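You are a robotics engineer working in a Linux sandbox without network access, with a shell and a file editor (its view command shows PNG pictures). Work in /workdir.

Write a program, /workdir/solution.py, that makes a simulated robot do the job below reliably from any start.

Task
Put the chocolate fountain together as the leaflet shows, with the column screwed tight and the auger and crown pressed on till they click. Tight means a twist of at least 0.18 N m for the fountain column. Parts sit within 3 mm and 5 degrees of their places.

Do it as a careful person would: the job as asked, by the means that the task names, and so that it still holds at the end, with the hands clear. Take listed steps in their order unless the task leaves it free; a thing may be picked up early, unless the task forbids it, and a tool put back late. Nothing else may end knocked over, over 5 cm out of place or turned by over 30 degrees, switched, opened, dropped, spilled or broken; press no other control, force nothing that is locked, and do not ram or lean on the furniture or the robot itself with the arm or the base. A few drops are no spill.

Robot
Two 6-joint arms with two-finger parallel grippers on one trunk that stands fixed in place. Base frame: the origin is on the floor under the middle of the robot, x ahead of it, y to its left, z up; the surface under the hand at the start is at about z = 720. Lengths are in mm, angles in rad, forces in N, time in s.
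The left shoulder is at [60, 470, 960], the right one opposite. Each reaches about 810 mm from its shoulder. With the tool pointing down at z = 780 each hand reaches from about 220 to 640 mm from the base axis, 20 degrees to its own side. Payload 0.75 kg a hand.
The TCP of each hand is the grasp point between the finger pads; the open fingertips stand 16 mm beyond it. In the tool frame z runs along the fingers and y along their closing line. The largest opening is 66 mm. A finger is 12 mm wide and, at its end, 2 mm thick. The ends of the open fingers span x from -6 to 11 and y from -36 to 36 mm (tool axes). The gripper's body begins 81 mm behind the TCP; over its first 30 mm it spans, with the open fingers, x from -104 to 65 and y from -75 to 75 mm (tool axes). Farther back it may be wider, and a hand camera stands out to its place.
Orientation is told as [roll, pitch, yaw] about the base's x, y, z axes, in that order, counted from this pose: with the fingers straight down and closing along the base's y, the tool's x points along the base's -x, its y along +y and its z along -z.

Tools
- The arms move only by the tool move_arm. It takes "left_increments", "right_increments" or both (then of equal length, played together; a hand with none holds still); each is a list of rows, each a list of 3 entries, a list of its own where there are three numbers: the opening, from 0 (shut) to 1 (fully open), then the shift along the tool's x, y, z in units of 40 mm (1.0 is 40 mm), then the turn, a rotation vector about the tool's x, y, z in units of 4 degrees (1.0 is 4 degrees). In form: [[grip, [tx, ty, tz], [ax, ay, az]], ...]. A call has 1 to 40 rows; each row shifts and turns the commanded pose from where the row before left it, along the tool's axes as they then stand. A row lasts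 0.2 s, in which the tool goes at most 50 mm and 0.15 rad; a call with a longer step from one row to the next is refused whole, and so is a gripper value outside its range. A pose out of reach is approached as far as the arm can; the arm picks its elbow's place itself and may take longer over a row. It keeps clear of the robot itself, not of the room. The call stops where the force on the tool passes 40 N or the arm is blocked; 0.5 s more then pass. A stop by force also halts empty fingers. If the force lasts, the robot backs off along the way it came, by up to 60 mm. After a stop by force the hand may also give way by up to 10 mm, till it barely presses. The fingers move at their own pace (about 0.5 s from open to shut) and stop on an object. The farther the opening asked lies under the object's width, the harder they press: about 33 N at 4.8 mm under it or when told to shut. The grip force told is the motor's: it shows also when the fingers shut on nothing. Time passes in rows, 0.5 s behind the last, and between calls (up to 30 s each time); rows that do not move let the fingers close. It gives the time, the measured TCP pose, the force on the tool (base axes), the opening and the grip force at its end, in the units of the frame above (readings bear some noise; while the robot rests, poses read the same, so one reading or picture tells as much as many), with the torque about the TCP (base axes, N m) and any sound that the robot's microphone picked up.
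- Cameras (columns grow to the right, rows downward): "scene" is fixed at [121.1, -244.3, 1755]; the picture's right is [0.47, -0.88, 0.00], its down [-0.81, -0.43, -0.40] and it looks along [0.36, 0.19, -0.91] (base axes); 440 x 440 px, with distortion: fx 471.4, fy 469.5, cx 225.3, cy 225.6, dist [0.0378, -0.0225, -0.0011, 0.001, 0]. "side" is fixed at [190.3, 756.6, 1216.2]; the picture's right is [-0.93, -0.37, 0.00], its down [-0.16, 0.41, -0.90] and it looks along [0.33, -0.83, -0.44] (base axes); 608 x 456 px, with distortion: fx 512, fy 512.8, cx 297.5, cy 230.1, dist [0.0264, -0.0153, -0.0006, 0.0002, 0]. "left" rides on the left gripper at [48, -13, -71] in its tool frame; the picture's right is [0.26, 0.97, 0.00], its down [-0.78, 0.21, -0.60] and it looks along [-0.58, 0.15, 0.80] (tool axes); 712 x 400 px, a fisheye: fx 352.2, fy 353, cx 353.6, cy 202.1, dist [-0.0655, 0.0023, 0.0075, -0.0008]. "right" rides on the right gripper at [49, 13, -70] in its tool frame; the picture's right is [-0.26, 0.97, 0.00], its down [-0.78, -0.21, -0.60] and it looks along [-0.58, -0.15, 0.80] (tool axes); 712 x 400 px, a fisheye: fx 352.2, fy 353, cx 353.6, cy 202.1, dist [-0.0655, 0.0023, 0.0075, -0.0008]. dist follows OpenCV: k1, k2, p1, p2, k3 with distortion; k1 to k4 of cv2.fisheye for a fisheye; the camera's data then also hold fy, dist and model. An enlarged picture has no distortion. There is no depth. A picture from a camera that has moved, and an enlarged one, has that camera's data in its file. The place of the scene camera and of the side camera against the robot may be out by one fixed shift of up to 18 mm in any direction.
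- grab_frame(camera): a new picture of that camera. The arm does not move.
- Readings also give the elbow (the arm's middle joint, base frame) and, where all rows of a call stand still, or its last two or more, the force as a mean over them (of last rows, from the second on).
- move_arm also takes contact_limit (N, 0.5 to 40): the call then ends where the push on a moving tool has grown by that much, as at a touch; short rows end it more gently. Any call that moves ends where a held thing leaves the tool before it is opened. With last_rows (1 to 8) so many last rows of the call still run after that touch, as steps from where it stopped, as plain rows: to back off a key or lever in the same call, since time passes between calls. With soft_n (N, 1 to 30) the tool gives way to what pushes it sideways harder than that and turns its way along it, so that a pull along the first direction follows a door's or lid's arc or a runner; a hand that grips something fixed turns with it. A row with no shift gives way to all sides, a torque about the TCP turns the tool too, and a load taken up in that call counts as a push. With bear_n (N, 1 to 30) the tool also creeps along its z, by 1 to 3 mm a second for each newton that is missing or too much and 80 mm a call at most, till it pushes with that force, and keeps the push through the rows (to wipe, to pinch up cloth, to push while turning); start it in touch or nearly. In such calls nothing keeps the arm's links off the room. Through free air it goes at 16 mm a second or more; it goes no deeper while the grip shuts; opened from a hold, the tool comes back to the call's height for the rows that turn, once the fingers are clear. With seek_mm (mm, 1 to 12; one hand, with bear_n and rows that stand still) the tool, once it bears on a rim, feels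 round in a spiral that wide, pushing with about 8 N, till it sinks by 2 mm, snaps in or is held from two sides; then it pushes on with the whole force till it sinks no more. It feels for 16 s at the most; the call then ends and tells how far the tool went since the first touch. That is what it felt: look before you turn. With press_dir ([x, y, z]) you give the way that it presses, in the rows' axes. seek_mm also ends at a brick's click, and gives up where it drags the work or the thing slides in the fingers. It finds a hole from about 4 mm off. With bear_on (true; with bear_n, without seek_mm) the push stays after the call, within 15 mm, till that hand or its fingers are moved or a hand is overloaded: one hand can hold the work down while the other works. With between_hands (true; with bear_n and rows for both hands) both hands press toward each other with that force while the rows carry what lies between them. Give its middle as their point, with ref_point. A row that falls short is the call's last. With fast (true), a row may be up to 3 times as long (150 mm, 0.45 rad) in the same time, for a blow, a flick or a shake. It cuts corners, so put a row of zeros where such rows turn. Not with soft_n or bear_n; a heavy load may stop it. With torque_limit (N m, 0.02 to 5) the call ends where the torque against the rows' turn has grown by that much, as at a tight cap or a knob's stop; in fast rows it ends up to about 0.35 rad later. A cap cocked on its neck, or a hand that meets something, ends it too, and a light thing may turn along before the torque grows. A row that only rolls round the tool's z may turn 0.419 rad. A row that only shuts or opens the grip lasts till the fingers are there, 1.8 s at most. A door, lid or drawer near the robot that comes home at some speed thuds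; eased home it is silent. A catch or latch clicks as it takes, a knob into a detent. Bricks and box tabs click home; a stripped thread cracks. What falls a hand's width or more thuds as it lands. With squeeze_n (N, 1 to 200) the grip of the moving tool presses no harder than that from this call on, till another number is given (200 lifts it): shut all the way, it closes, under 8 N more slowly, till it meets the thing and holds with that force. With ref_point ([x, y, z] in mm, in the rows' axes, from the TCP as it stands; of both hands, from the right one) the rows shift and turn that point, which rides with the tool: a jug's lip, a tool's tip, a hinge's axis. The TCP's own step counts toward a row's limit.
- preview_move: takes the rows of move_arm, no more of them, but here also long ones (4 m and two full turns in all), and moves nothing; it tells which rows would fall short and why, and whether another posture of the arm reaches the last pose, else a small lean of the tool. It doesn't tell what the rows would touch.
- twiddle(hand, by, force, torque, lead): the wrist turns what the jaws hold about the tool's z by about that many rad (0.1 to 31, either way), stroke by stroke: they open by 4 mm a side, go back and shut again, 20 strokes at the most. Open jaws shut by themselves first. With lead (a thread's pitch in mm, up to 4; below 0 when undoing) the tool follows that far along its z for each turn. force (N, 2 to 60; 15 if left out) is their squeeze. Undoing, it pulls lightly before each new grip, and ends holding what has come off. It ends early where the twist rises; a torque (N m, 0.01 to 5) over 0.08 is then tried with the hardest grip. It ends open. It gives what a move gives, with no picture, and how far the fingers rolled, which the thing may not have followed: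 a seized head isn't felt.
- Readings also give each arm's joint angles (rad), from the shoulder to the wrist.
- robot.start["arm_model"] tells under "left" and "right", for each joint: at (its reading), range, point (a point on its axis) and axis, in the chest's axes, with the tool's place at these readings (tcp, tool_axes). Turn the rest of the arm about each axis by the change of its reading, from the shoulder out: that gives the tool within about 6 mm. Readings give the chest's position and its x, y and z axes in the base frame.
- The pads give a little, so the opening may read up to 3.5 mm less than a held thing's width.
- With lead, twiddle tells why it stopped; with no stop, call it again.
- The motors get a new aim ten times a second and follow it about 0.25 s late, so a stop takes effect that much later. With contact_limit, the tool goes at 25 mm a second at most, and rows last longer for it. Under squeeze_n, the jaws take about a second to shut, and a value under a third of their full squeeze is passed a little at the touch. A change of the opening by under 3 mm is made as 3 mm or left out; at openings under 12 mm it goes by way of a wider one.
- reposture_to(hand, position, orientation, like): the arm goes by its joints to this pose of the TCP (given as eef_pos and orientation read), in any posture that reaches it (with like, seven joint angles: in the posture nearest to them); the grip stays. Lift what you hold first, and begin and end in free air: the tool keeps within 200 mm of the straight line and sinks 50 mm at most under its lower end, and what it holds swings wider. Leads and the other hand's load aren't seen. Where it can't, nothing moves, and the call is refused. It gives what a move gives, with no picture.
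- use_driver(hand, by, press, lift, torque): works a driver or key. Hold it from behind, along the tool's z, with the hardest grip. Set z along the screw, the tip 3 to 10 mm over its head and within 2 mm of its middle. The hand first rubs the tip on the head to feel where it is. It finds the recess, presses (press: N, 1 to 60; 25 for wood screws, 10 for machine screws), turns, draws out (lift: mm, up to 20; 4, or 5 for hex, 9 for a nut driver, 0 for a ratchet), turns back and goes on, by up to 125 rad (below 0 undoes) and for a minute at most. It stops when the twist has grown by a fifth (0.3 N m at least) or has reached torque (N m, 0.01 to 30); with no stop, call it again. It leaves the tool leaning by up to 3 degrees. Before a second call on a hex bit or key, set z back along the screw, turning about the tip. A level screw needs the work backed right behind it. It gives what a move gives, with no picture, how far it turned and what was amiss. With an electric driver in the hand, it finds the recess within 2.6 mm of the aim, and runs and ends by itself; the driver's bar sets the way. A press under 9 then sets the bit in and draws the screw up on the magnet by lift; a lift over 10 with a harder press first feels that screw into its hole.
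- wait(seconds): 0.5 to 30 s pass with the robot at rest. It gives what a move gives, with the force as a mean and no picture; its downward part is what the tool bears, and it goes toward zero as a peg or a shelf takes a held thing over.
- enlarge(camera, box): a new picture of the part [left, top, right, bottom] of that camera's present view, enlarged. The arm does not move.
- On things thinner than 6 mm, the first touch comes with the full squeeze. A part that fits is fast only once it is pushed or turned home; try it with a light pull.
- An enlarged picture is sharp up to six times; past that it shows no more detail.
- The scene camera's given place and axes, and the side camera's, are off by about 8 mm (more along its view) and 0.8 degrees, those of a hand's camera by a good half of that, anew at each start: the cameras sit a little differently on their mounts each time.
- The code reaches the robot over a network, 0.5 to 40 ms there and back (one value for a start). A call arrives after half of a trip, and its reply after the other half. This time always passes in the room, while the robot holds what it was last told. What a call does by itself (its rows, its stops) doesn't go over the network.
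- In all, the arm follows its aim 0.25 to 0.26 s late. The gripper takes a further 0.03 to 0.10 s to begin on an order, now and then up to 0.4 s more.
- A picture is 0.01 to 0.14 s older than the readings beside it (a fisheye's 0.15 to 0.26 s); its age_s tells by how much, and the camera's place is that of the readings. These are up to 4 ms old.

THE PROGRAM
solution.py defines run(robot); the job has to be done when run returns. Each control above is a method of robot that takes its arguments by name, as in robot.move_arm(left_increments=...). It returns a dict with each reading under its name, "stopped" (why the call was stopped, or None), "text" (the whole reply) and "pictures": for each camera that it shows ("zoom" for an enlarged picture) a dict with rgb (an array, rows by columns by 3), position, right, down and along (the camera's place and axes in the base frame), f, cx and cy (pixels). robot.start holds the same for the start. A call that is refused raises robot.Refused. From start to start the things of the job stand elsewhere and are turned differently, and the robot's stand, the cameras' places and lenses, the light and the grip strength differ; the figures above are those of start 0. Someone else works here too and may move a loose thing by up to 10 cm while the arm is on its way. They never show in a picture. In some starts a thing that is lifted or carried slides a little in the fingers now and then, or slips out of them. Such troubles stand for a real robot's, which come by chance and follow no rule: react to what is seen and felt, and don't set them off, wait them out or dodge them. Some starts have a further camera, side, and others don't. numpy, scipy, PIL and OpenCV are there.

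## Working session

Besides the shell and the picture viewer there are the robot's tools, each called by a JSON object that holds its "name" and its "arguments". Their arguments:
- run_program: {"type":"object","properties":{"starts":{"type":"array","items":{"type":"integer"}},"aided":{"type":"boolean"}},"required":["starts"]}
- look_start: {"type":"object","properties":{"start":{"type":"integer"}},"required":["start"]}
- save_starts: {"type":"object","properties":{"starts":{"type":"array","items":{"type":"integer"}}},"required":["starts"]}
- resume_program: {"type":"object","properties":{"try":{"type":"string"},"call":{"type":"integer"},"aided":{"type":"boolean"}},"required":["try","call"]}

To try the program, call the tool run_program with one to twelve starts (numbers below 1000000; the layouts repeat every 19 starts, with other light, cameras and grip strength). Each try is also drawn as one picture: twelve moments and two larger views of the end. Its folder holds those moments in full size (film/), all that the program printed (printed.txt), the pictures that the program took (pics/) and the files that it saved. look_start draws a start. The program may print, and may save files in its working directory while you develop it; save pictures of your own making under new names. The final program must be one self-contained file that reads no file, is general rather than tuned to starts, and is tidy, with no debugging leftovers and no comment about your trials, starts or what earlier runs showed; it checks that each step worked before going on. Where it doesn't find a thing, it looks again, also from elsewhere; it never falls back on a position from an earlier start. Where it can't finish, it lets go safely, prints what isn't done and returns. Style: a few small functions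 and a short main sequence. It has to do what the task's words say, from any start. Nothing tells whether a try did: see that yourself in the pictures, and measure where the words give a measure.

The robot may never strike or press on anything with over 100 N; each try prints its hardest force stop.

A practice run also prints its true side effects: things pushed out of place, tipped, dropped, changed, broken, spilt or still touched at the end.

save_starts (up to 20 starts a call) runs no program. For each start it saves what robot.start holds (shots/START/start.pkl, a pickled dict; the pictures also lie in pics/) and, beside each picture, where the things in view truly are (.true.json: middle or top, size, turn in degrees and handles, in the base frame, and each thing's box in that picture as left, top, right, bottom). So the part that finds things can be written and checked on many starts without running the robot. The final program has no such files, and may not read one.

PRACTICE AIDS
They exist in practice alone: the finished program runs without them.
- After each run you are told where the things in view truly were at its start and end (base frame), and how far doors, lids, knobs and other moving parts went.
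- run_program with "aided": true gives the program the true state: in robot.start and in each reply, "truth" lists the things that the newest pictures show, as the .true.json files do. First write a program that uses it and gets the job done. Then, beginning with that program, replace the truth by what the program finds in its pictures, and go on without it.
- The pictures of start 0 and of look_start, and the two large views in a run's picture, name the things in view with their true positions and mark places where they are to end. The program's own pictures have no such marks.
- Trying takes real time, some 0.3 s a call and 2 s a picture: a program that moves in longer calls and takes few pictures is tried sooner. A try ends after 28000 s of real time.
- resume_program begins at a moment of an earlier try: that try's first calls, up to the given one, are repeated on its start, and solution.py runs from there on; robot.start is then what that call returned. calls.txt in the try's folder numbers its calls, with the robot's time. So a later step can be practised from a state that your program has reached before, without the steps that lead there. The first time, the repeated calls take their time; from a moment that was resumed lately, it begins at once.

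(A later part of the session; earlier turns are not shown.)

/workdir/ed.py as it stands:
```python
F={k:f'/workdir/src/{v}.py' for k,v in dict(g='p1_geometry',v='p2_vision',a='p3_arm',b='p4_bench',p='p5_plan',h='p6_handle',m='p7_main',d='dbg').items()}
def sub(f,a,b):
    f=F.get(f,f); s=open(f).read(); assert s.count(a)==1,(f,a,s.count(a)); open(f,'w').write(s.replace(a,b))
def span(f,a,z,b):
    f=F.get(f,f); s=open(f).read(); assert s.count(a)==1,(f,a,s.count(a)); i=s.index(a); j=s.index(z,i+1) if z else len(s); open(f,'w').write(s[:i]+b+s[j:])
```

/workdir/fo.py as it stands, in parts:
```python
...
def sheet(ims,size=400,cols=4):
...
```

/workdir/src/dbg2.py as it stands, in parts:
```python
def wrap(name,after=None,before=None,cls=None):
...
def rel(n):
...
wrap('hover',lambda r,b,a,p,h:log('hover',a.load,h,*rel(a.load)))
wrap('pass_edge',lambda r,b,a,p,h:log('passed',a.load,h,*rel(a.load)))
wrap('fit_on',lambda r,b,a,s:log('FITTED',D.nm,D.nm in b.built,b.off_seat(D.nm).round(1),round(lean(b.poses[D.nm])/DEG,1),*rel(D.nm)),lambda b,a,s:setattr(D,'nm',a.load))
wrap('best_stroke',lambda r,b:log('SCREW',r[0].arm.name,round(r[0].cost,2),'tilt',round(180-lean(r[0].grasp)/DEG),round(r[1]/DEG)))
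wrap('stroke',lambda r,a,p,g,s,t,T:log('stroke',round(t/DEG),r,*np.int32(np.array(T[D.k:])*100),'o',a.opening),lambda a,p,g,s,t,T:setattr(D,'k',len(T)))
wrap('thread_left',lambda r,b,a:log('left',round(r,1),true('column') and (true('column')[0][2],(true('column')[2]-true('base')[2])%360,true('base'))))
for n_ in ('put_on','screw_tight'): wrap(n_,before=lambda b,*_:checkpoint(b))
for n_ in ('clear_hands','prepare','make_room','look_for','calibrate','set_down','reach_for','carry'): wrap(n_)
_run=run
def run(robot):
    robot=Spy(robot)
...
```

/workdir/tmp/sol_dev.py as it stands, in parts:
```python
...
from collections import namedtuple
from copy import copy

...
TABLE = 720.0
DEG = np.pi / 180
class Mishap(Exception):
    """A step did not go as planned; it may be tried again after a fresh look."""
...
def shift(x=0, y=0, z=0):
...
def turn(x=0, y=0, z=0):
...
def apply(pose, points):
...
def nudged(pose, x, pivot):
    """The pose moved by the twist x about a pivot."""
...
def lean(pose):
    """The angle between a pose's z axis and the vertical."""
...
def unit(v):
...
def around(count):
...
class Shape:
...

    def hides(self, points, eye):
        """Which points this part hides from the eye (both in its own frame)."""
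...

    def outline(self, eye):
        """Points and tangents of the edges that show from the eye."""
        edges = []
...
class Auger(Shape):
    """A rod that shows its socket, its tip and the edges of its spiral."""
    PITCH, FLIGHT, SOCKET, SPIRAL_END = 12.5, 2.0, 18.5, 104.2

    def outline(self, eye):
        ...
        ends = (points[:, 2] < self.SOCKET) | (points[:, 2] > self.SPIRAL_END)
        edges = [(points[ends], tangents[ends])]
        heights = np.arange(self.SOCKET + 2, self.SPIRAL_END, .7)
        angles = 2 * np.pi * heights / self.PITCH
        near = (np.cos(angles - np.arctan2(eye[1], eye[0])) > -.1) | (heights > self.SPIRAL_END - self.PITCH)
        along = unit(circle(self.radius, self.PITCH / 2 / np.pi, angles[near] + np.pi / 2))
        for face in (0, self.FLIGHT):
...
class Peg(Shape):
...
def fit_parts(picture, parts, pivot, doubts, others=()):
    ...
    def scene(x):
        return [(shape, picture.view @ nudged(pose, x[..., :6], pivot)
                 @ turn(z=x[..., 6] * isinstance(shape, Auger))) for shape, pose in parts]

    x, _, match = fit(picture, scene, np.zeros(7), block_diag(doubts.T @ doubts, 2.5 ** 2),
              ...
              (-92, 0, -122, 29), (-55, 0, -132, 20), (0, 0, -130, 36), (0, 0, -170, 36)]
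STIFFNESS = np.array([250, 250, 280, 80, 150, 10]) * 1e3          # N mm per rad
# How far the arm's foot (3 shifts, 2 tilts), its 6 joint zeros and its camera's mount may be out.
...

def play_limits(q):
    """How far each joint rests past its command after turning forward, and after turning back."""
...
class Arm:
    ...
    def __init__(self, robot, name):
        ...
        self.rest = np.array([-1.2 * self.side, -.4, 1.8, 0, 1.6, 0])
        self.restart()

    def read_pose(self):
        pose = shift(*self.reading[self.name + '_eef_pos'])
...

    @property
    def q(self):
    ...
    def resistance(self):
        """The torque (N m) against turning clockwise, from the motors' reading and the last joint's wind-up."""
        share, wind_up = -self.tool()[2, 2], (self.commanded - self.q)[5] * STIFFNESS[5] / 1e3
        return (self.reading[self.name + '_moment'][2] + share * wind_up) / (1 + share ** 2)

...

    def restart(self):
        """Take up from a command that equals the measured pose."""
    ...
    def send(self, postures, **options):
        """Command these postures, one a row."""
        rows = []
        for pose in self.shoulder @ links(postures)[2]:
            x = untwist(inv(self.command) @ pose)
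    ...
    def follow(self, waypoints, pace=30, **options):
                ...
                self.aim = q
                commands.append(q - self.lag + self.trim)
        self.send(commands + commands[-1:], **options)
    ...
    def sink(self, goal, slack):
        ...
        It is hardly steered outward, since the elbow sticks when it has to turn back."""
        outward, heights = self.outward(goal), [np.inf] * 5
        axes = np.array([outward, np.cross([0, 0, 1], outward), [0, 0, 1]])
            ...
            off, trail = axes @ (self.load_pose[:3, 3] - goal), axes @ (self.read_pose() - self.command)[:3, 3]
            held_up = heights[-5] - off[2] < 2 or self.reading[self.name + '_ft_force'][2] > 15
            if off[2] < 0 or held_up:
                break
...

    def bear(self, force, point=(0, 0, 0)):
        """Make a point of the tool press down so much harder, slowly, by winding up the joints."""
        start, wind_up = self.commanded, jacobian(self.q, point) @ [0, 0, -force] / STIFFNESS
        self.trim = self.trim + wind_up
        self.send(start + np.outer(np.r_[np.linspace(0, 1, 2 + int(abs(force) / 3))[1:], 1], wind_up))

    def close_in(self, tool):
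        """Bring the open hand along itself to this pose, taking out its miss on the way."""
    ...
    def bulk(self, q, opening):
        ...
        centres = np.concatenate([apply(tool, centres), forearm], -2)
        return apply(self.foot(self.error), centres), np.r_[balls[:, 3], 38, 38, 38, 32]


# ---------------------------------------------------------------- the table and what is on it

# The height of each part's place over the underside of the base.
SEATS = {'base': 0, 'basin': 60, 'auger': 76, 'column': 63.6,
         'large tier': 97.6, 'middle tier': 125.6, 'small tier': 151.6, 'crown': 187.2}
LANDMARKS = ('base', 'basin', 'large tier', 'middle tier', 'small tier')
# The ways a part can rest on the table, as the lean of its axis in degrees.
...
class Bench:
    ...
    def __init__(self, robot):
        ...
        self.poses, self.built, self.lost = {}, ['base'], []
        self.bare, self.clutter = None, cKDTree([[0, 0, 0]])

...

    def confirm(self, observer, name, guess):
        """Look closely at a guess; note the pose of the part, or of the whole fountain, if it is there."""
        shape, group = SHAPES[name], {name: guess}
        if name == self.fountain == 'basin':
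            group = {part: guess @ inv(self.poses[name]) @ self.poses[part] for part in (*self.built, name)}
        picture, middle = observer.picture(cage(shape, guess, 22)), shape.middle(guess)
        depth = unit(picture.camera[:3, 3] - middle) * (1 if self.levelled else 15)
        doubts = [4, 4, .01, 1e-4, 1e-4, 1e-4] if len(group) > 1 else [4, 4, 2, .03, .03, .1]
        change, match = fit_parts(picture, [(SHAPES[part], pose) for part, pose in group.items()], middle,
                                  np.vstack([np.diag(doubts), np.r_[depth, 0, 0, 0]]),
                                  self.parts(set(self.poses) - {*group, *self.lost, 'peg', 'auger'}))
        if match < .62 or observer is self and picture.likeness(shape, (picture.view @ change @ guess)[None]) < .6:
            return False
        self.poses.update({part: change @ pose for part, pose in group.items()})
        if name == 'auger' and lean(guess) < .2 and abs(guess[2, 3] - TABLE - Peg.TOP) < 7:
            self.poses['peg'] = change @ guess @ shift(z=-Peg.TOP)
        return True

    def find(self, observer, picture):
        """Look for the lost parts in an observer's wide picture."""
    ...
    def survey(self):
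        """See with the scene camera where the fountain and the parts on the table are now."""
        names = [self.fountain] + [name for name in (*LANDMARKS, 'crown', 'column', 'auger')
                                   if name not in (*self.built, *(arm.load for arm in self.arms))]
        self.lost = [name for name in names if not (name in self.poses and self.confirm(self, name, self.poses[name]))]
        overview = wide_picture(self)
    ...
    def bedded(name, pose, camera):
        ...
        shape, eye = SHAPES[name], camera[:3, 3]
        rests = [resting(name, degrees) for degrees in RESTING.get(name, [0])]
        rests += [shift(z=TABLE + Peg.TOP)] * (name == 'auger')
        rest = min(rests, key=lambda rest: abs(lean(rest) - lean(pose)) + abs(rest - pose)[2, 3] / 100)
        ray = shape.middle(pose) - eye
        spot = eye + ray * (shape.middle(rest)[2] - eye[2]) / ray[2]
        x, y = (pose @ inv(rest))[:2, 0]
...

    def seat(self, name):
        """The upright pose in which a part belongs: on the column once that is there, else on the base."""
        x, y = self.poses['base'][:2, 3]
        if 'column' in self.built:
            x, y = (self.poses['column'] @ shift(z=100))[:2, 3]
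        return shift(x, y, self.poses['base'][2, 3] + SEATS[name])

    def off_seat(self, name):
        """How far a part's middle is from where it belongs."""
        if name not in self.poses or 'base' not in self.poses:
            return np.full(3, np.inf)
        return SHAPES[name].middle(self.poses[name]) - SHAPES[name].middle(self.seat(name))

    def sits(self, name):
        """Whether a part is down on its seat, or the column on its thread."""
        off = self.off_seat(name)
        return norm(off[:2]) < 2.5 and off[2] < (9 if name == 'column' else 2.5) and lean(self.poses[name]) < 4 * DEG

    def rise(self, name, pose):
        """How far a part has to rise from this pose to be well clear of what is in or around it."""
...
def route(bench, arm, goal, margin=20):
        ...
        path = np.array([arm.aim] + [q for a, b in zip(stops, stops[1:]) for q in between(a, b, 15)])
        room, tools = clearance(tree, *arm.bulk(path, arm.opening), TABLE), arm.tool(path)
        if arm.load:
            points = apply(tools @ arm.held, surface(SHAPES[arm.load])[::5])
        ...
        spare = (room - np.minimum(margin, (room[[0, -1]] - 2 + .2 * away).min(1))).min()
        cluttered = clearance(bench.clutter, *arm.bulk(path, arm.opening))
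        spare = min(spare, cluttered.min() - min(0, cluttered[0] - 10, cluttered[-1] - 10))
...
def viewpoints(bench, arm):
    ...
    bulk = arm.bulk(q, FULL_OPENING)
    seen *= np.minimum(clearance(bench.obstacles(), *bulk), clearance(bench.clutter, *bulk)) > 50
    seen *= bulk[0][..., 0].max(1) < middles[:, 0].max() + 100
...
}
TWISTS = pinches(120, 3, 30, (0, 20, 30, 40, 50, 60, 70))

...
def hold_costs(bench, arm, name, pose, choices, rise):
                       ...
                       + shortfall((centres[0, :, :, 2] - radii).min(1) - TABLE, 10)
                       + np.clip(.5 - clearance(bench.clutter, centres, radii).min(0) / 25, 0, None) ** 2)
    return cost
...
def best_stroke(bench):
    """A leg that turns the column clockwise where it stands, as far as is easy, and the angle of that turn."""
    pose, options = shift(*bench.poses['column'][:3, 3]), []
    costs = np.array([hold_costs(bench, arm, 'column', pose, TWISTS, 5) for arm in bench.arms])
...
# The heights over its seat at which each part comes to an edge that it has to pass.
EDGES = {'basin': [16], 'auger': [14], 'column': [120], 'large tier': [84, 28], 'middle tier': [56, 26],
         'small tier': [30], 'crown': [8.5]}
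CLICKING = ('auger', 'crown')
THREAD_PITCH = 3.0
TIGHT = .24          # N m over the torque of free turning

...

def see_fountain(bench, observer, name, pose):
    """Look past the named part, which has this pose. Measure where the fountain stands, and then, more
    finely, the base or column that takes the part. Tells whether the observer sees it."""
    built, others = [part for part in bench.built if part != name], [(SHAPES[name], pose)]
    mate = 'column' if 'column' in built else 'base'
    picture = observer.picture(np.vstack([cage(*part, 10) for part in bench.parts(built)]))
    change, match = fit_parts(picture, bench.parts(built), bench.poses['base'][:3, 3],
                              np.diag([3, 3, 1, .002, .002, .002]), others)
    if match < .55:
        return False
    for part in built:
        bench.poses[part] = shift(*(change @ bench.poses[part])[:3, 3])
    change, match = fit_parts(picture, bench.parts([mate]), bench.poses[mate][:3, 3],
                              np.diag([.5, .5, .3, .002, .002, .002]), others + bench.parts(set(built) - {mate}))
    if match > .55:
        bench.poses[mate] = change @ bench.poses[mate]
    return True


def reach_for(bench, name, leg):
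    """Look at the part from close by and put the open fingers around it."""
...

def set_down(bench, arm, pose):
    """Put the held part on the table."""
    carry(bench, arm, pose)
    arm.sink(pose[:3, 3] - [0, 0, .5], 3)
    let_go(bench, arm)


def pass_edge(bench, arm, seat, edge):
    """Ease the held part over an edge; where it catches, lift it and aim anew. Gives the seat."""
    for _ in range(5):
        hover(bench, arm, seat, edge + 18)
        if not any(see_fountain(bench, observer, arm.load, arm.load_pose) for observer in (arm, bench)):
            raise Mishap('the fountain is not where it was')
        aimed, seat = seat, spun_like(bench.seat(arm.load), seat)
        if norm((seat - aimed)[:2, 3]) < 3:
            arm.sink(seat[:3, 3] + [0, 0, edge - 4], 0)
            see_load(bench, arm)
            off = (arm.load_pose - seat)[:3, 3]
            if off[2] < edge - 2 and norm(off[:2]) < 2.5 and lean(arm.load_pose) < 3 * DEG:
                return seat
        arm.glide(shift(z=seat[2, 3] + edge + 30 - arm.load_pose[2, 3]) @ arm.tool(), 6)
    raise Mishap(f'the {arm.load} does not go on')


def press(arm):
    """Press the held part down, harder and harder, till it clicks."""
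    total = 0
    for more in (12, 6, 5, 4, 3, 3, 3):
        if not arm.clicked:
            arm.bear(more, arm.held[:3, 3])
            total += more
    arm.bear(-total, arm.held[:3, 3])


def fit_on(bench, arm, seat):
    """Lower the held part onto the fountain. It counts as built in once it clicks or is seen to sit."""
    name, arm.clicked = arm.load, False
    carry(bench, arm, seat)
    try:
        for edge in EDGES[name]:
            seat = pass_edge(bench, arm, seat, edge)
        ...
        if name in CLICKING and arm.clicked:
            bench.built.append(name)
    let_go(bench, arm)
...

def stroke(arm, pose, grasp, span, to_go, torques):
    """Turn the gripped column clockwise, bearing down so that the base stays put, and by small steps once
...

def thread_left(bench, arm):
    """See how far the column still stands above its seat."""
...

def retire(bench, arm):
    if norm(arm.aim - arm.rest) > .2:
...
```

View /workdir/tmp/a.png

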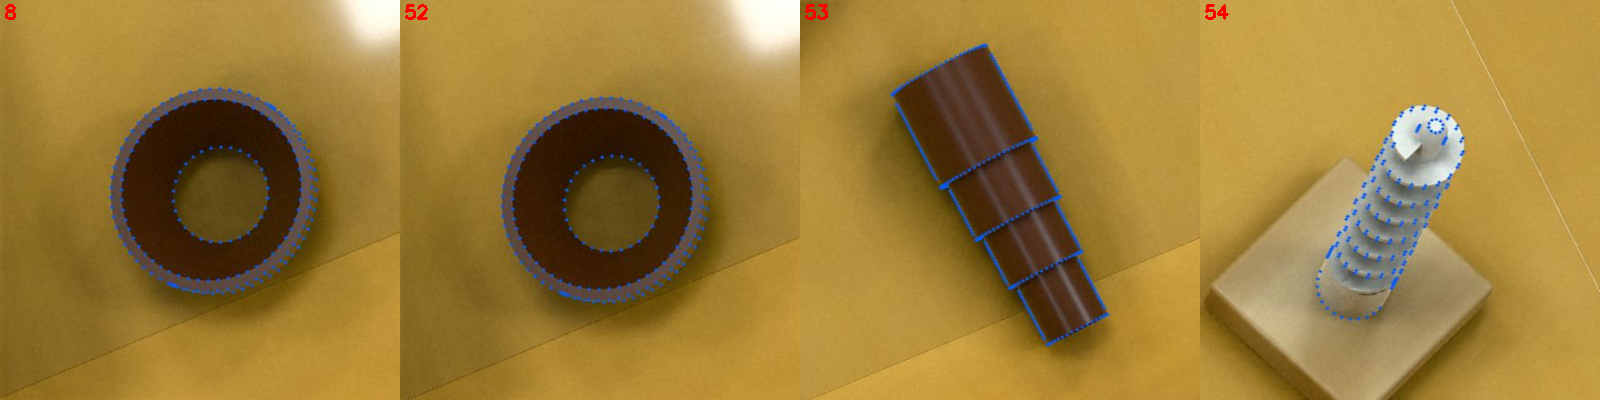

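```bash
cd /workdir; python3 - <<'E'
import re,pickle,numpy as np,glob
for d in sorted(glob.glob('runs/022_*'))+['runs/021_start20','runs/021_start27']:
    L=open(d+'/log.txt').readlines(); out=[]; a0=None; tot=0
    for i,l in enumerate(L):
        m=re.search(r'\] left ([-\d.]+) \(([\d.]+), ([\d.]+)',l)
        if m:
            n=int(re.search(r'fit (\d+)',L[i-1])[1]); f=pickle.load(open(f'{d}/f{n:03d}.pkl','rb')); z=(f['r'][0]@f['parts'][0][1])[2,3]-783.6
            a=float(m[3]); tot+=0 if a0 is None else (a0-a)%360; a0=a; tr=6-tot/120
            out.append('%.1f/%.1f'%(z-tr,float(m[1])-tr))
    print(d[-2:],*out[:9])
E
```

```text
38 -0.4/-0.4 0.1/-0.0 0.1/0.0 0.1/0.0 0.2/0.1 -0.7/-0.7 -0.2/-0.1 0.1/0.0 -0.2/-0.2
39 -0.1/-0.7 -0.4/-0.6 -0.4/-0.6 -0.5/-0.6 -0.5/-0.7 -0.4/-0.4
40 -0.1/0.8 -0.1/0.8 -0.1/0.9 -0.1/0.9 -0.2/0.9 -0.2/1.0
41 -0.5/-1.3 -0.4/-1.1 -0.3/-1.0 -0.4/-1.3 -0.3/-1.6 0.0/-0.8
42 -0.1/0.5 -0.2/0.5 -0.1/0.5 -0.1/0.5 -0.0/0.6 -0.3/0.5 0.0/0.6 -0.1/2.4 0.0/4.5
43 -0.4/-1.1 -0.4/-1.1 -0.5/-1.2 -0.1/-0.9 -0.2/-1.1
44 0.4/0.4 0.4/0.4 0.5/0.5 0.6/0.5 -0.1/-0.1 0.5/2.5 0.6/0.5 0.3/0.5 0.4/0.3
45 0.2/-0.5 0.4/-0.4 0.5/-0.3 0.5/-0.3 0.5/-0.3 0.5/-0.4 0.2/-0.6
20 -0.3/-0.4 -0.3/-0.5 -0.6/-0.5 -0.6/-0.4 -0.4/-0.4 -0.2/-0.2
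27 -0.8/-0.7 -0.5/-0.6 -0.5/-0.6 -0.7/-0.6 -0.5/-0.5 -0.5/-0.5
```

```bash
cd /workdir; cp -r src tmp/src_ctx3; cat > /tmp/e.py <<'E'
exec(open('ed.py').read())
# --- auger: spiral phase decoupled from the axial shift
sub('g','''    def hides(self, points, eye):''','''    def spun(self, pose, change, angle):
        """The pose after a change; the angle about its own axis makes no difference."""
        return change @ pose

    def hides(self, points, eye):''')
sub('g','''    def outline(self, eye):
        points, tangents = super().outline(eye)''','''    def spun(self, pose, change, angle):
        """The pose after a change, spun so that only the angle, and no shift along it, moves the spiral."""
        along = (inv(pose) @ change @ pose)[..., 2, 3]
        return change @ pose @ turn(z=angle + 2 * np.pi * along / self.PITCH)

    def outline(self, eye):
        points, tangents = super().outline(eye)''')
sub('v','''        return [(shape, picture.view @ nudged(pose, x[..., :6], pivot)
                 @ turn(z=x[..., 6] * isinstance(shape, Auger))) for shape, pose in parts]
''','''        change = nudged(np.eye(4), x[..., :6], pivot)
        return [(shape, picture.view @ shape.spun(pose, change, x[..., 6])) for shape, pose in parts]
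''')
E
python3 /tmp/e.py; cat > t_aug3.py <<'E'
exec(open('fo.py').read())
D.log=open('/dev/null','w')
for run,ns in (('021_start19',(53,61,69)),('021_start20',(56,59,62,67,77,80)),('022_start38',(55,58,61,66))):
  for n in ns:
    p,parts,pv,db,ot=load(f'runs/{run}/f{n:03d}.pkl'); s,T=parts[0]
    if len(db)==7: db[6,:3]=8*unit(np.array([121,-244,1755.])-pv)
    ch,m=_fit_parts(p,parts,pv,db,ot); print(run,n,round(m,2),((ch@T)-T)[:3,3].round(1),(ch@T)[2,3].round(1))
E
python3 t_aug3.py
```

```text
021_start19 53 0.91 [-5.   5.4 13.7] 734.2
021_start19 61 0.95 [-5.   5.4 13.3] 734.0
021_start19 69 0.94 [-4.8  5.1 13.4] 734.4
021_start20 56 0.83 [-1.3  1.9  4.8] 725.1
021_start20 59 0.77 [ 0.5 -0.1  4. ] 770.9
021_start20 62 0.89 [-0.2  0.1 12.1] 841.7
021_start20 67 0.74 [-0.1  0.   2.3] 807.4
021_start20 77 0.84 [ 0.7 -0.2  0.3] 788.2
021_start20 80 0.69 [ 1.2  0.2 -0.4] 834.0
022_start38 55 0.88 [-3.9  4.2  6.4] 727.2
022_start38 58 0.82 [ 1.4 -0.3  1.9] 770.5
022_start38 61 0.84 [-0.1  0.1  0.1] 833.7
022_start38 66 0.82 [-0.  -0.1  8.4] 813.1
```

```bash
cd /workdir; cat > t_aug4.py <<'E'
exec(open('fo.py').read())
D.log=open('/dev/null','w'); ims=[]
for run,n in (('021_start20',56),('021_start20',67),('022_start38',58),('022_start38',61)):
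    p,parts,pv,db,ot=load(f'runs/{run}/f{n:03d}.pkl'); s,T=parts[0]; out=[]; best=0
    for dz in range(-3,19,2):
        T2=T@shift(z=dz) if len(db)==6 else shift(*dz*unit(np.array([121,-244,1755.])-pv)/.88)@T
        ch,m=_fit_parts(p,[(s,T2)],pv,np.diag([2,2,.5,.03,.03,.03]),ot); out.append('%d:%.2f'%(dz,m))
        if m>best: best=m; im=D.last
    print(run,n,*out); ims.append(im)
sheet(ims,420,4)
E
python3 t_aug4.py
```

```text
021_start20 56 -3:0.73 -1:0.78 1:0.83 3:0.79 5:0.82 7:0.82 9:0.83 11:0.81 13:0.87 15:0.87 17:0.89
021_start20 67 -3:0.69 -1:0.73 1:0.75 3:0.75 5:0.77 7:0.66 9:0.76 11:0.87 13:0.86 15:0.77 17:0.74
022_start38 58 -3:0.77 -1:0.85 1:0.79 3:0.84 5:0.82 7:0.90 9:0.82 11:0.86 13:0.84 15:0.80 17:0.72
022_start38 61 -3:0.73 -1:0.83 1:0.82 3:0.83 5:0.57 7:0.85 9:0.86 11:0.81 13:0.76 15:0.77 17:0.77
```

View /workdir/tmp/a.png

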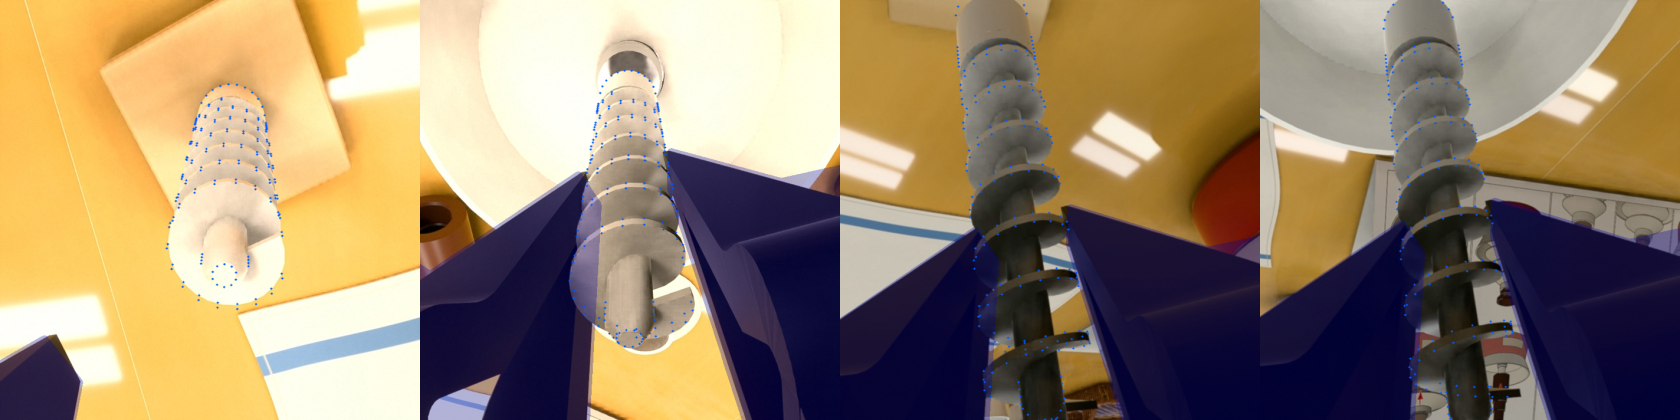

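```bash
cd /workdir; cat > /tmp/e.py <<'E'
exec(open('ed.py').read())
sub('g','''        edges = [(points[ends], tangents[ends])]''','''        edges = [(points[ends], tangents[ends])] * 2''')
sub('g','''12.5, 2.0, 18.5, 104.2''','''12.5, 2.0, 19.0, 104.2''')
sub('g','''        heights = np.arange(self.SOCKET + 2, self.SPIRAL_END, .7)
        angles = 2 * np.pi * heights / self.PITCH
        near = (np.cos(angles - np.arctan2(eye[1], eye[0])) > -.1) | (heights > self.SPIRAL_END - self.PITCH)
''','''        facing = np.arctan2(eye[1], eye[0])
        front = facing + np.linspace(-1.3, 1.3, 20)
        edges.append((circle(self.radius, self.SOCKET, front), circle(1, 0, front + np.pi / 2)))
        heights = np.arange(self.SOCKET + 2, self.SPIRAL_END, .7)
        angles = 2 * np.pi * heights / self.PITCH
        near = (np.cos(angles - facing) > -.1) | (heights > self.SPIRAL_END - self.PITCH)
''')
E
python3 /tmp/e.py; python3 t_aug3.py;  python3 t_aug4.py
```

```text
021_start19 53 0.94 [-5.   5.4 13.5] 734.0
021_start19 61 0.94 [-5.   5.5 13.2] 733.9
021_start19 69 0.92 [-4.8  5.1 13.2] 734.3
021_start20 56 0.9 [-1.3  1.9 13.4] 733.7
021_start20 59 0.9 [ 0.5 -0.  12.6] 779.5
021_start20 62 0.92 [-0.2  0.1 12.1] 841.7
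021_start20 67 0.9 [-0.2 -0.1 11.7] 816.8
021_start20 77 0.83 [-0.  -0.5 -6.4] 781.5
021_start20 80 0.9 [1.7 0.4 9.3] 843.7
022_start38 55 0.93 [-3.8  4.2 12.4] 733.2
022_start38 58 0.78 [ 1.4 -0.3 -0.4] 768.2
022_start38 61 0.85 [-0.3 -0.1  9.5] 843.0
022_start38 66 0.82 [-0.  -0.1  8. ] 812.7
021_start20 56 -3:0.75 -1:0.79 1:0.73 3:0.77 5:0.76 7:0.76 9:0.69 11:0.80 13:0.88 15:0.89 17:0.89
021_start20 67 -3:0.63 -1:0.62 1:0.63 3:0.64 5:0.69 7:0.65 9:0.86 11:0.88 13:0.89 15:0.76 17:0.63
022_start38 58 -3:0.73 -1:0.78 1:0.75 3:0.74 5:0.73 7:0.67 9:0.81 11:0.87 13:0.79 15:0.77 17:0.66
022_start38 61 -3:0.69 -1:0.77 1:0.70 3:0.75 5:0.65 7:0.78 9:0.90 11:0.81 13:0.75 15:0.49 17:0.55
```

```bash
cd /workdir; cat > /tmp/e.py <<'E'
exec(open('ed.py').read())
# --- arm
sub('a','''def play_limits(q):''','''def wind_up(q, force, point=(0, 0, 0)):
    """By how much the joints' commands have to lead for a point of the tool to press down with this force."""
    return jacobian(q, point) @ [0, 0, -force] / STIFFNESS


def play_limits(q):''')
sub('a','''STIFFNESS = np''','''TRUNK_EDGE = (135, 855)          # x and z of the upper front edge of the robot's trunk
STIFFNESS = np''')
sub('a','''        share, wind_up = -self.tool()[2, 2], (self.commanded - self.q)[5] * STIFFNESS[5] / 1e3
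        return (self.reading[self.name + '_moment'][2] + share * wind_up) / (1 + share ** 2)''','''        share, sprung = -self.tool()[2, 2], (self.commanded - self.q)[5] * STIFFNESS[5] / 1e3
        return (self.reading[self.name + '_moment'][2] + share * sprung) / (1 + share ** 2)''')
sub('a','''        self.restart()

    def read_pose''','''        self.restart(np.zeros(6))

    def read_pose''')
span('a','    def restart(self):','    @property','''    def restart(self, lag):
        """Take up from a command that the joints are past by this lag."""
        self.command, self.aim = self.shoulder @ links(self.q - lag)[2], self.q
        self.lag, self.trim, self.push = lag, np.zeros(6), 0

''')
sub('a','''        rows = []
        for pose in self.shoulder''','''        rows, fell_short = [], False
        for pose in self.shoulder''')
sub('a','''                self.restart()
                raise Mishap(self.reading['stopped'])
''','''                self.restart(np.zeros(6))
                raise Mishap(self.reading['stopped'])
            fell_short |= 'out of reach' in self.reading['text']
        if fell_short:
            self.restart(self.lag)
''')
sub('a','''commands.append(q - self.lag + self.trim)''','''commands.append(q - self.lag + self.trim + wind_up(q, self.push))''')
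sub('a','''self.outward(goal), [np.inf] * 5''','''self.outward(goal), [np.inf] * 12''')
sub('a','''            held_up = heights[-5] - off[2] < 2 or self.reading[self.name + '_ft_force'][2] > 15
''','''            borne = self.reading[self.name + '_ft_force'][2]
            held_up = borne > 15 or heights[-5 if borne > 7 else -12] - off[2] < 2
''')
span('a','    def bear(self','    def close_in','''    def bear(self, force, point=(0, 0, 0)):
        """Make a point of the tool press down with this force, slowly."""
        more, self.push = force - self.push, force
        ramp = np.r_[np.linspace(0, 1, 2 + int(abs(more) / 3))[1:], 1]
        self.send(self.commanded + np.outer(ramp, wind_up(self.q, more, point)))

''')
sub('a','''np.r_[balls[:, 3], 38, 38, 38, 32]
''','''np.r_[balls[:, 3], 38, 38, 38, 32]

    def trunk_room(self, centres, radii):
        """How much nearer to its trunk the robot would let these balls come."""
        beyond = np.clip((centres - self.error[:3])[..., ::2] - TRUNK_EDGE, 0, None)
        return (norm(beyond, axis=-1) - radii).min(-1) - 35
''')
# --- bench
sub('b','''LANDMARKS = (''','''THREAD, THREAD_PITCH = 6.0, 3.0
LANDMARKS = (''')
sub('b','''        self.bare, self.clutter = None''','''        self.thread = THREAD          # how far the column has yet to be screwed down
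        self.bare, self.clutter = None''')
span('b','    def confirm(self','    def find(self','''    def confirm(self, observer, name, guess):
        """Look closely at a guess; note the pose of the part, or of the whole fountain, if it is there."""
        shape, group = SHAPES[name], {name: guess}
        if name == 'basin' and name in self.built:
            group = {part: shift(*(guess - self.seat(name))[:3, 3]) @ self.seat(part) for part in self.built}
        picture, middle = observer.picture(cage(shape, guess, 22)), shape.middle(guess)
        depth = unit(self.camera[:3, 3] - middle) * (15 if not self.levelled else 1 if observer is self else 5)
        doubts = [4, 4, .01, 1e-4, 1e-4, 1e-4] if len(group) > 1 else [4, 4, 2, .03, .03, .1]
        change, match = fit_parts(picture, [(SHAPES[part], pose) for part, pose in group.items()], middle,
                                  np.vstack([np.diag(doubts), np.r_[depth, 0, 0, 0]]),
                                  self.parts(set(self.poses) - {*group, *self.lost, 'peg', 'auger'}))
        if match < .62 or observer is self and picture.likeness(shape, (picture.view @ change @ guess)[None]) < .6:
            return False
        self.poses.update({part: change @ pose for part, pose in group.items()})
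        if name == 'auger' and lean(guess) < .2 and abs(guess[2, 3] - TABLE - Peg.TOP) < 7:
            self.poses['peg'] = change @ guess @ shift(z=-Peg.TOP)
        return True

''')
span('b','''        names = [self.fountain] + [name''','''        self.lost = [name''','''        placed = (self.fountain, *self.built, *(arm.load for arm in self.arms))
        names = [self.fountain] + [name for name in (*LANDMARKS, 'crown', 'column', 'auger') if name not in placed]
''')
sub('b','''        rests = [resting(name, degrees) for degrees in RESTING.get(name, [0])]
        rests += [shift(z=TABLE + Peg.TOP)] * (name == 'auger')
        rest = min(rests, key=lambda rest: abs(lean(rest) - lean(pose)) + abs(rest - pose)[2, 3] / 100)
        ray = shape.middle(pose) - eye
''','''        rests = [shift(z=TABLE + Peg.TOP)] * (name == 'auger')
        rests += [resting(name, degrees) for degrees in RESTING.get(name, [0])]
        rest, ray = min(rests, key=lambda rest: abs(lean(rest) - lean(pose))), shape.middle(pose) - eye
''')
span('b','    def seat(self','    def off_seat','''    def seat(self, name):
        """The upright pose in which a part belongs; the column's is on its thread."""
        return shift(*self.poses['base'][:3, 3]) @ shift(z=SEATS[name] + self.thread * (name == 'column'))

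    def stand(self, place):
        """Note that the fountain stands at this place, with each built part on its seat."""
        self.poses['base'] = shift(*place)
        self.poses.update({name: self.seat(name) for name in self.built})

    def build_in(self, name):
        self.built.append(name)
        self.stand([*self.poses['base'][:2, 3], TABLE])

''')
span('b','    def sits(self','    def rise','''    def sits(self, name):
        """Whether a part is down on its seat, and level."""
        off = self.off_seat(name)
        return norm(off[:2]) < 4 and off[2] < 2.5 and lean(self.poses[name]) < 4 * DEG

''')
sub('b','''        room, tools = clearance(tree, *arm.bulk(path, arm.opening), TABLE), arm.tool(path)
''','''        bulk, tools = arm.bulk(path, arm.opening), arm.tool(path)
        room = np.minimum(clearance(tree, *bulk, TABLE), arm.trunk_room(*bulk) + margin)
''')
sub('b','''clearance(bench.clutter, *arm.bulk(path, arm.opening))''','''clearance(bench.clutter, *bulk)''')
# --- plan
sub('p','''                       + np.clip(.5 -''','''                       + shortfall(arm.trunk_room(centres, radii).min(0), 15)
                       + np.clip(.5 -''')
sub('p','''TWISTS = pinches(120, 3, 30,''','''TWISTS = pinches(93, 6, 36,''')
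sub('p','''shift(*bench.poses['column'][:3, 3]), []''','''bench.seat('column'), []''')
# --- handling
sub('h',"""'column': [120]""","""'column': [114]""")
sub('h','''THREAD_PITCH = 3.0
TIGHT = .24 ''','''TIGHT = .28 ''')
span('h','def see_fountain','def reach_for','''def see_fountain(bench, observer, name, pose):
    """Look past the named part, which has this pose. Measure where the fountain stands: by all of it,
    then more finely by its core, on which the other parts sit loosely. Tells whether it is seen."""
    core = ['column'] if 'column' in bench.built else [part for part in bench.built if part != 'basin']
    picture = observer.picture(np.vstack([cage(*part, 10) for part in bench.parts(bench.built)]))
    for names, doubts in ((bench.built, [3, 3, 1]), (core, [.7, .7, .3])):
        place = bench.poses['base'][:3, 3]
        top = place + [0, 0, SEATS[core[-1]] + SHAPES[core[-1]].height]
        bench.stand(place)
        change, match = fit_parts(picture, bench.parts(names), top, np.diag(doubts + [.002] * 3),
                                  [(SHAPES[name], pose), *bench.parts(set(bench.built) - set(names))])
        if match < .55:
            return names is core
        bench.stand(place + apply(change, top)[0] - top)
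    return True


''')
span('h','def set_down','def stroke','''def set_down(bench, arm, pose):
    """Put the held part on the table."""
    carry(bench, arm, pose)
    hover(bench, arm, pose, 18)
    if all(arm.sink(pose[:3, 3] - [0, 0, 1], 3) > 8 for _ in range(2)):
        raise Mishap(f'the {arm.load} does not come down on the table')
    let_go(bench, arm)


def pass_edge(bench, arm, seat, edge):
    """Ease the held part over an edge; where it catches, lift it and aim anew, and then a little
    to each side. Gives the seat."""
    for aside in [0, 0, *circle(1.3, 0, around(4))]:
        hover(bench, arm, seat, edge + 18)
        if not any(see_fountain(bench, observer, arm.load, arm.load_pose) for observer in (arm, bench)):
            raise Mishap('the fountain is not where it was')
        aimed, seat = seat, spun_like(bench.seat(arm.load), seat)
        if norm((seat - aimed)[:2, 3]) < 3:
            arm.sink(seat[:3, 3] + aside + [0, 0, edge - 4], 0)
            see_load(bench, arm)
            off = (arm.load_pose - seat)[:3, 3] - aside
            if off[2] < edge - 2 and norm(off[:2]) < 2.5 and lean(arm.load_pose) < 3 * DEG:
                return seat
        arm.glide(shift(z=seat[2, 3] + edge + 30 - arm.load_pose[2, 3]) @ arm.tool(), 6)
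    raise Mishap(f'the {arm.load} does not go on')


def lower(bench, arm, seat):
    """Lower the held part over its edges, and whatever else it catches on, to its seat."""
    edges = EDGES[arm.load]
    for _ in range(5):
        for edge in edges:
            seat = pass_edge(bench, arm, seat, edge)
        depth = 12 if arm.load in CLICKING else 0
        edges = [arm.sink(seat[:3, 3] - [0, 0, depth], 1) - depth]
        if edges[0] < 7 or arm.clicked:
            return


def press(arm):
    """Press the held part down, harder and harder, till it clicks."""
    for force in (12, 18, 23, 27, 30, 33, 36):
        if not arm.clicked:
            arm.bear(force, arm.held[:3, 3])
    arm.bear(0, arm.held[:3, 3])


def fit_on(bench, arm, seat):
    """Put the held part onto the fountain. It counts as built in once it clicks or is seen to sit."""
    name, arm.clicked = arm.load, False
    carry(bench, arm, seat)
    try:
        lower(bench, arm, seat)
        if name in CLICKING:
            press(arm)
    finally:
        if name in CLICKING and arm.clicked:
            bench.build_in(name)
    let_go(bench, arm)
    if name not in CLICKING and bench.confirm(arm, name, bench.seat(name)) and bench.sits(name):
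        bench.build_in(name)


''')
span('h','def stroke',None,'''def stroke(bench, leg, span, torques):
    """Grip the column and turn it clockwise, bearing down so that the base stays put, and by small steps
    once its seat is near. Adds to the list of torques felt, and tells whether they show it to be tight."""
    arm, pose, turned, tight = leg.arm, spun_like(bench.seat('column'), leg.start), 0, False
    arm.take_stock()
    arm.glide(pose @ leg.grasp, 4)
    grip(arm, leg.width)
    arm.bear(8)
    while turned < span and not tight:
        free = (bench.thread - 1) * 2 * np.pi / THREAD_PITCH - turned
        step = min(np.clip(free, 2.5 * DEG, 24 * DEG), span - turned)
        angles = turned + np.linspace(0, step, 2 + int(step / (6.1 * DEG)))[1:]
        arm.follow(arm.solve(shift(z=-angles * THREAD_PITCH / 2 / np.pi) @ pose @ turn(z=-angles) @ leg.grasp), 38)
        torques.append(arm.resistance)
        rise = torques[-2:] - np.median(torques)
        tight = turned > 0 and rise.mean() > TIGHT and rise[-1] > TIGHT
        turned += step
    arm.bear(0)
    arm.set_opening(leg.width + 24)
    arm.follow(arm.solve(pose @ turn(z=np.linspace(-turned, 0, 2 + int(turned / .11))) @ leg.grasp), 38)
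    return tight
''')
sub('m','''                bench.built.append(name)''','''                bench.build_in(name)''')
span('m','def thread_left','def retire','''def see_column(bench, arm):
    """See where the column stands, and how far above its seat."""
    if not bench.confirm(arm, 'column', bench.seat('column')):
        raise Mishap('the column is not where it was')
    bench.thread = max(bench.poses['column'][2, 3] - TABLE - SEATS['column'], 0)
    bench.stand([*(bench.poses['column'] @ shift(z=100))[:2, 3], TABLE])


def screw_tight(bench, torques):
    """Screw the column down, stroke by stroke, till two strokes running find it tight."""
    look_for(bench)
    leg, span = best_stroke(bench)
    reach_for(bench, 'column', leg)
    found_tight = 0
    for _ in range(3 + int(7 * np.pi / span)):
        see_column(bench, leg.arm)
        if found_tight >= 2 and bench.thread < 1.5:
            bench.thread = 0
            return
        found_tight = found_tight + 1 if stroke(bench, leg, span, torques) else 0
    raise Mishap('the column does not get tight on its seat')


''')
s=open('src/dbg2.py').read()
a=s.index("wrap('stroke'"); b=s.index("for n_ in ('put_on'")
s=s[:a]+'''wrap('stroke',lambda r,b,l,s,T:log('stroke',r,*np.int32(np.array(T[D.k:][-14:])*100),'n',len(T)-D.k,'sd%.2f'%np.std(T[D.k:]),'o',D.o),lambda b,l,s,T:setattr(D,'k',len(T)))
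wrap('grip',lambda r,a,w:setattr(D,'o',a.opening))
wrap('see_column',lambda r,b,a:log('left',round(b.thread,1),true('column') and (true('column')[0][2],(true('column')[2]-true('base')[2])%360,true('base'))))
'''+s[b:]
s=s.replace("log('passed',a.load,h,*rel(a.load))","log('passed',a.load,round(h),*rel(a.load),'est',(a.load_pose-r)[:3,3].round(1))")
s=s.replace("def run(robot):","_att=attempt\ndef attempt(b,step,*a): return D.t<2200 and _att(b,step,*a)\ndef run(robot):")
open('src/dbg2.py','w').write(s)
E
python3 /tmp/e.py; ./mkd dbg dbg2; python3 -c "import solution"; cat > off.py <<'E'
# offline world from data/ovNN.pkl (coarse guesses)
for f in ('p1_geometry','p2_vision','p3_arm','p4_bench','p5_plan','dbg'): exec(open(f'/workdir/src/{f}.py').read())
D.save=False
class R: pass
def world(s):
    o=pickle.load(open(f'data/ov{s}.pkl','rb')); p=Picture.__new__(Picture); p.load(o['all']); p.camera=camera_pose(o['all']); p.view=inv(p.camera)
    r=R(); r.start=pickle.load(open(f'shots/{s%19}/start.pkl','rb')); r.start['pictures']['scene']=o['lens']; b=Bench(r)
    fn=f'tmp/w{s}.pkl'
    if os.path.exists(fn): b.poses=pickle.load(open(fn,'rb'))
    else:
        off=SHAPES['basin'].middle(next(b.guesses(p,'basin')))[:2]-o['truth']['basin']['centre'][:2]
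        P={n:shift(*(t['centre'][:2]+off),TABLE+14*(n=='auger')) for n,t in o['truth'].items()}
        P['peg']=P['auger']@shift(z=-14); P['column']=next(b.guesses(p,'column')); b.poses=P
        pickle.dump(b.poses,open(fn,'wb'))
    b.map_clutter(p)
    for a in b.arms: a.error[:2]=b.poses['basin'][:2,3]-o['truth']['basin']['centre'][:2]
    return b
E
cat > t_screw.py <<'E'
exec(open('off.py').read())
for s in range(19,38):
    b=world(s); b.built=['base','basin','auger','column']; b.stand(b.poses['base'][:3,3]); out=[]
    for T in (pinches(120,3,30,(0,20,30,40,50,60,70)),pinches(93,6,36,(0,20,30,40,50,60,70))):
        TWISTS=T; l,sp=best_stroke(b); out.append('%s %.2f tilt %d span %d'%(l.arm.name,l.cost,np.degrees(np.arcsin(-l.grasp[0,2])).round(),round(sp/DEG)))
    print(s%19,b.poses['base'][:2,3].round(),*out,sep=' | ')
E
python3 t_screw.py
```

```text
0 | [ 580. -103.] | right 1.48 tilt -40 span 108 | right 1.38 tilt -40 span 108
1 | [ 315. -311.] | right 1.02 tilt 0 span 180 | right 0.83 tilt 0 span 180
2 | [366.  68.] | left 1.01 tilt 0 span 180 | left 0.83 tilt 0 span 180
3 | [502. 194.] | left 1.02 tilt 0 span 180 | left 0.83 tilt 0 span 180
4 | [ 654. -137.] | right 2.30 tilt -50 span 60 | right 2.42 tilt -40 span 42
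5 | [561. -91.] | right 1.44 tilt -30 span 108 | right 1.22 tilt -30 span 108
6 | [588. -92.] | right 1.66 tilt -40 span 84 | right 1.46 tilt -40 span 108
7 | [538. -18.] | right 1.73 tilt -40 span 84 | right 1.52 tilt -40 span 84
8 | [ 381. -166.] | right 1.01 tilt 0 span 180 | right 0.82 tilt 0 span 180
9 | [603.  54.] | left 2.21 tilt -50 span 84 | left 2.04 tilt -40 span 60
10 | [ 474. -174.] | right 1.02 tilt 0 span 180 | right 0.83 tilt 0 span 180
11 | [436. -68.] | right 1.16 tilt -20 span 144 | right 0.89 tilt 0 span 180
12 | [ 544. -184.] | right 1.17 tilt -20 span 144 | right 0.86 tilt 0 span 180
13 | [500. -91.] | right 1.16 tilt -20 span 144 | right 0.98 tilt -20 span 144
14 | [502.  98.] | left 1.16 tilt -20 span 144 | left 0.98 tilt -20 span 144
15 | [570.  47.] | left 1.65 tilt -40 span 84 | left 1.52 tilt -40 span 84
16 | [ 544. -162.] | right 1.17 tilt -20 span 144 | right 0.99 tilt -20 span 144
17 | [552. -30.] | right 1.59 tilt -40 span 108 | right 1.38 tilt -40 span 108
18 | [ 537. -225.] | right 1.01 tilt 0 span 180 | right 0.82 tilt 0 span 180
```

```bash
cd /workdir; cat > /tmp/e.py <<'E'
exec(open('ed.py').read())
sub('h','''    hover(bench, arm, pose, 18)
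    if all(''','''    with suppress(Mishap):
        see_load(bench, arm)
    arm.glide(shift(z=14) @ pose @ inv(arm.held), 6)
    if all(''')
sub('g','''from copy import copy''','''from contextlib import suppress
from copy import copy''')
E
python3 /tmp/e.py; ./mkd dbg dbg2; python3 -c "import solution"; cat > sm <<'E'
#!/bin/bash
# sm RUN starts... : events summary
r=$1; shift
for s in "$@"; do echo == $s; ./lg ${r}_start$s . 9000 | grep -E "MISHAP|>>|FITTED.*False|lost \[.+\]|END|sunk.* ([89]|[1-9][0-9]+)\.[0-9]*\]" | grep -v -E "snap|sunk (auger|crown).* (9|1[0-5])\.[0-9]*\]" | sed -E "s/array//g; s/[(']//g; s/\.([],])/\1/g" | cut -c1-200 | head -${N:-14}; done
E
chmod +x sm
```

```text
(no output)
```

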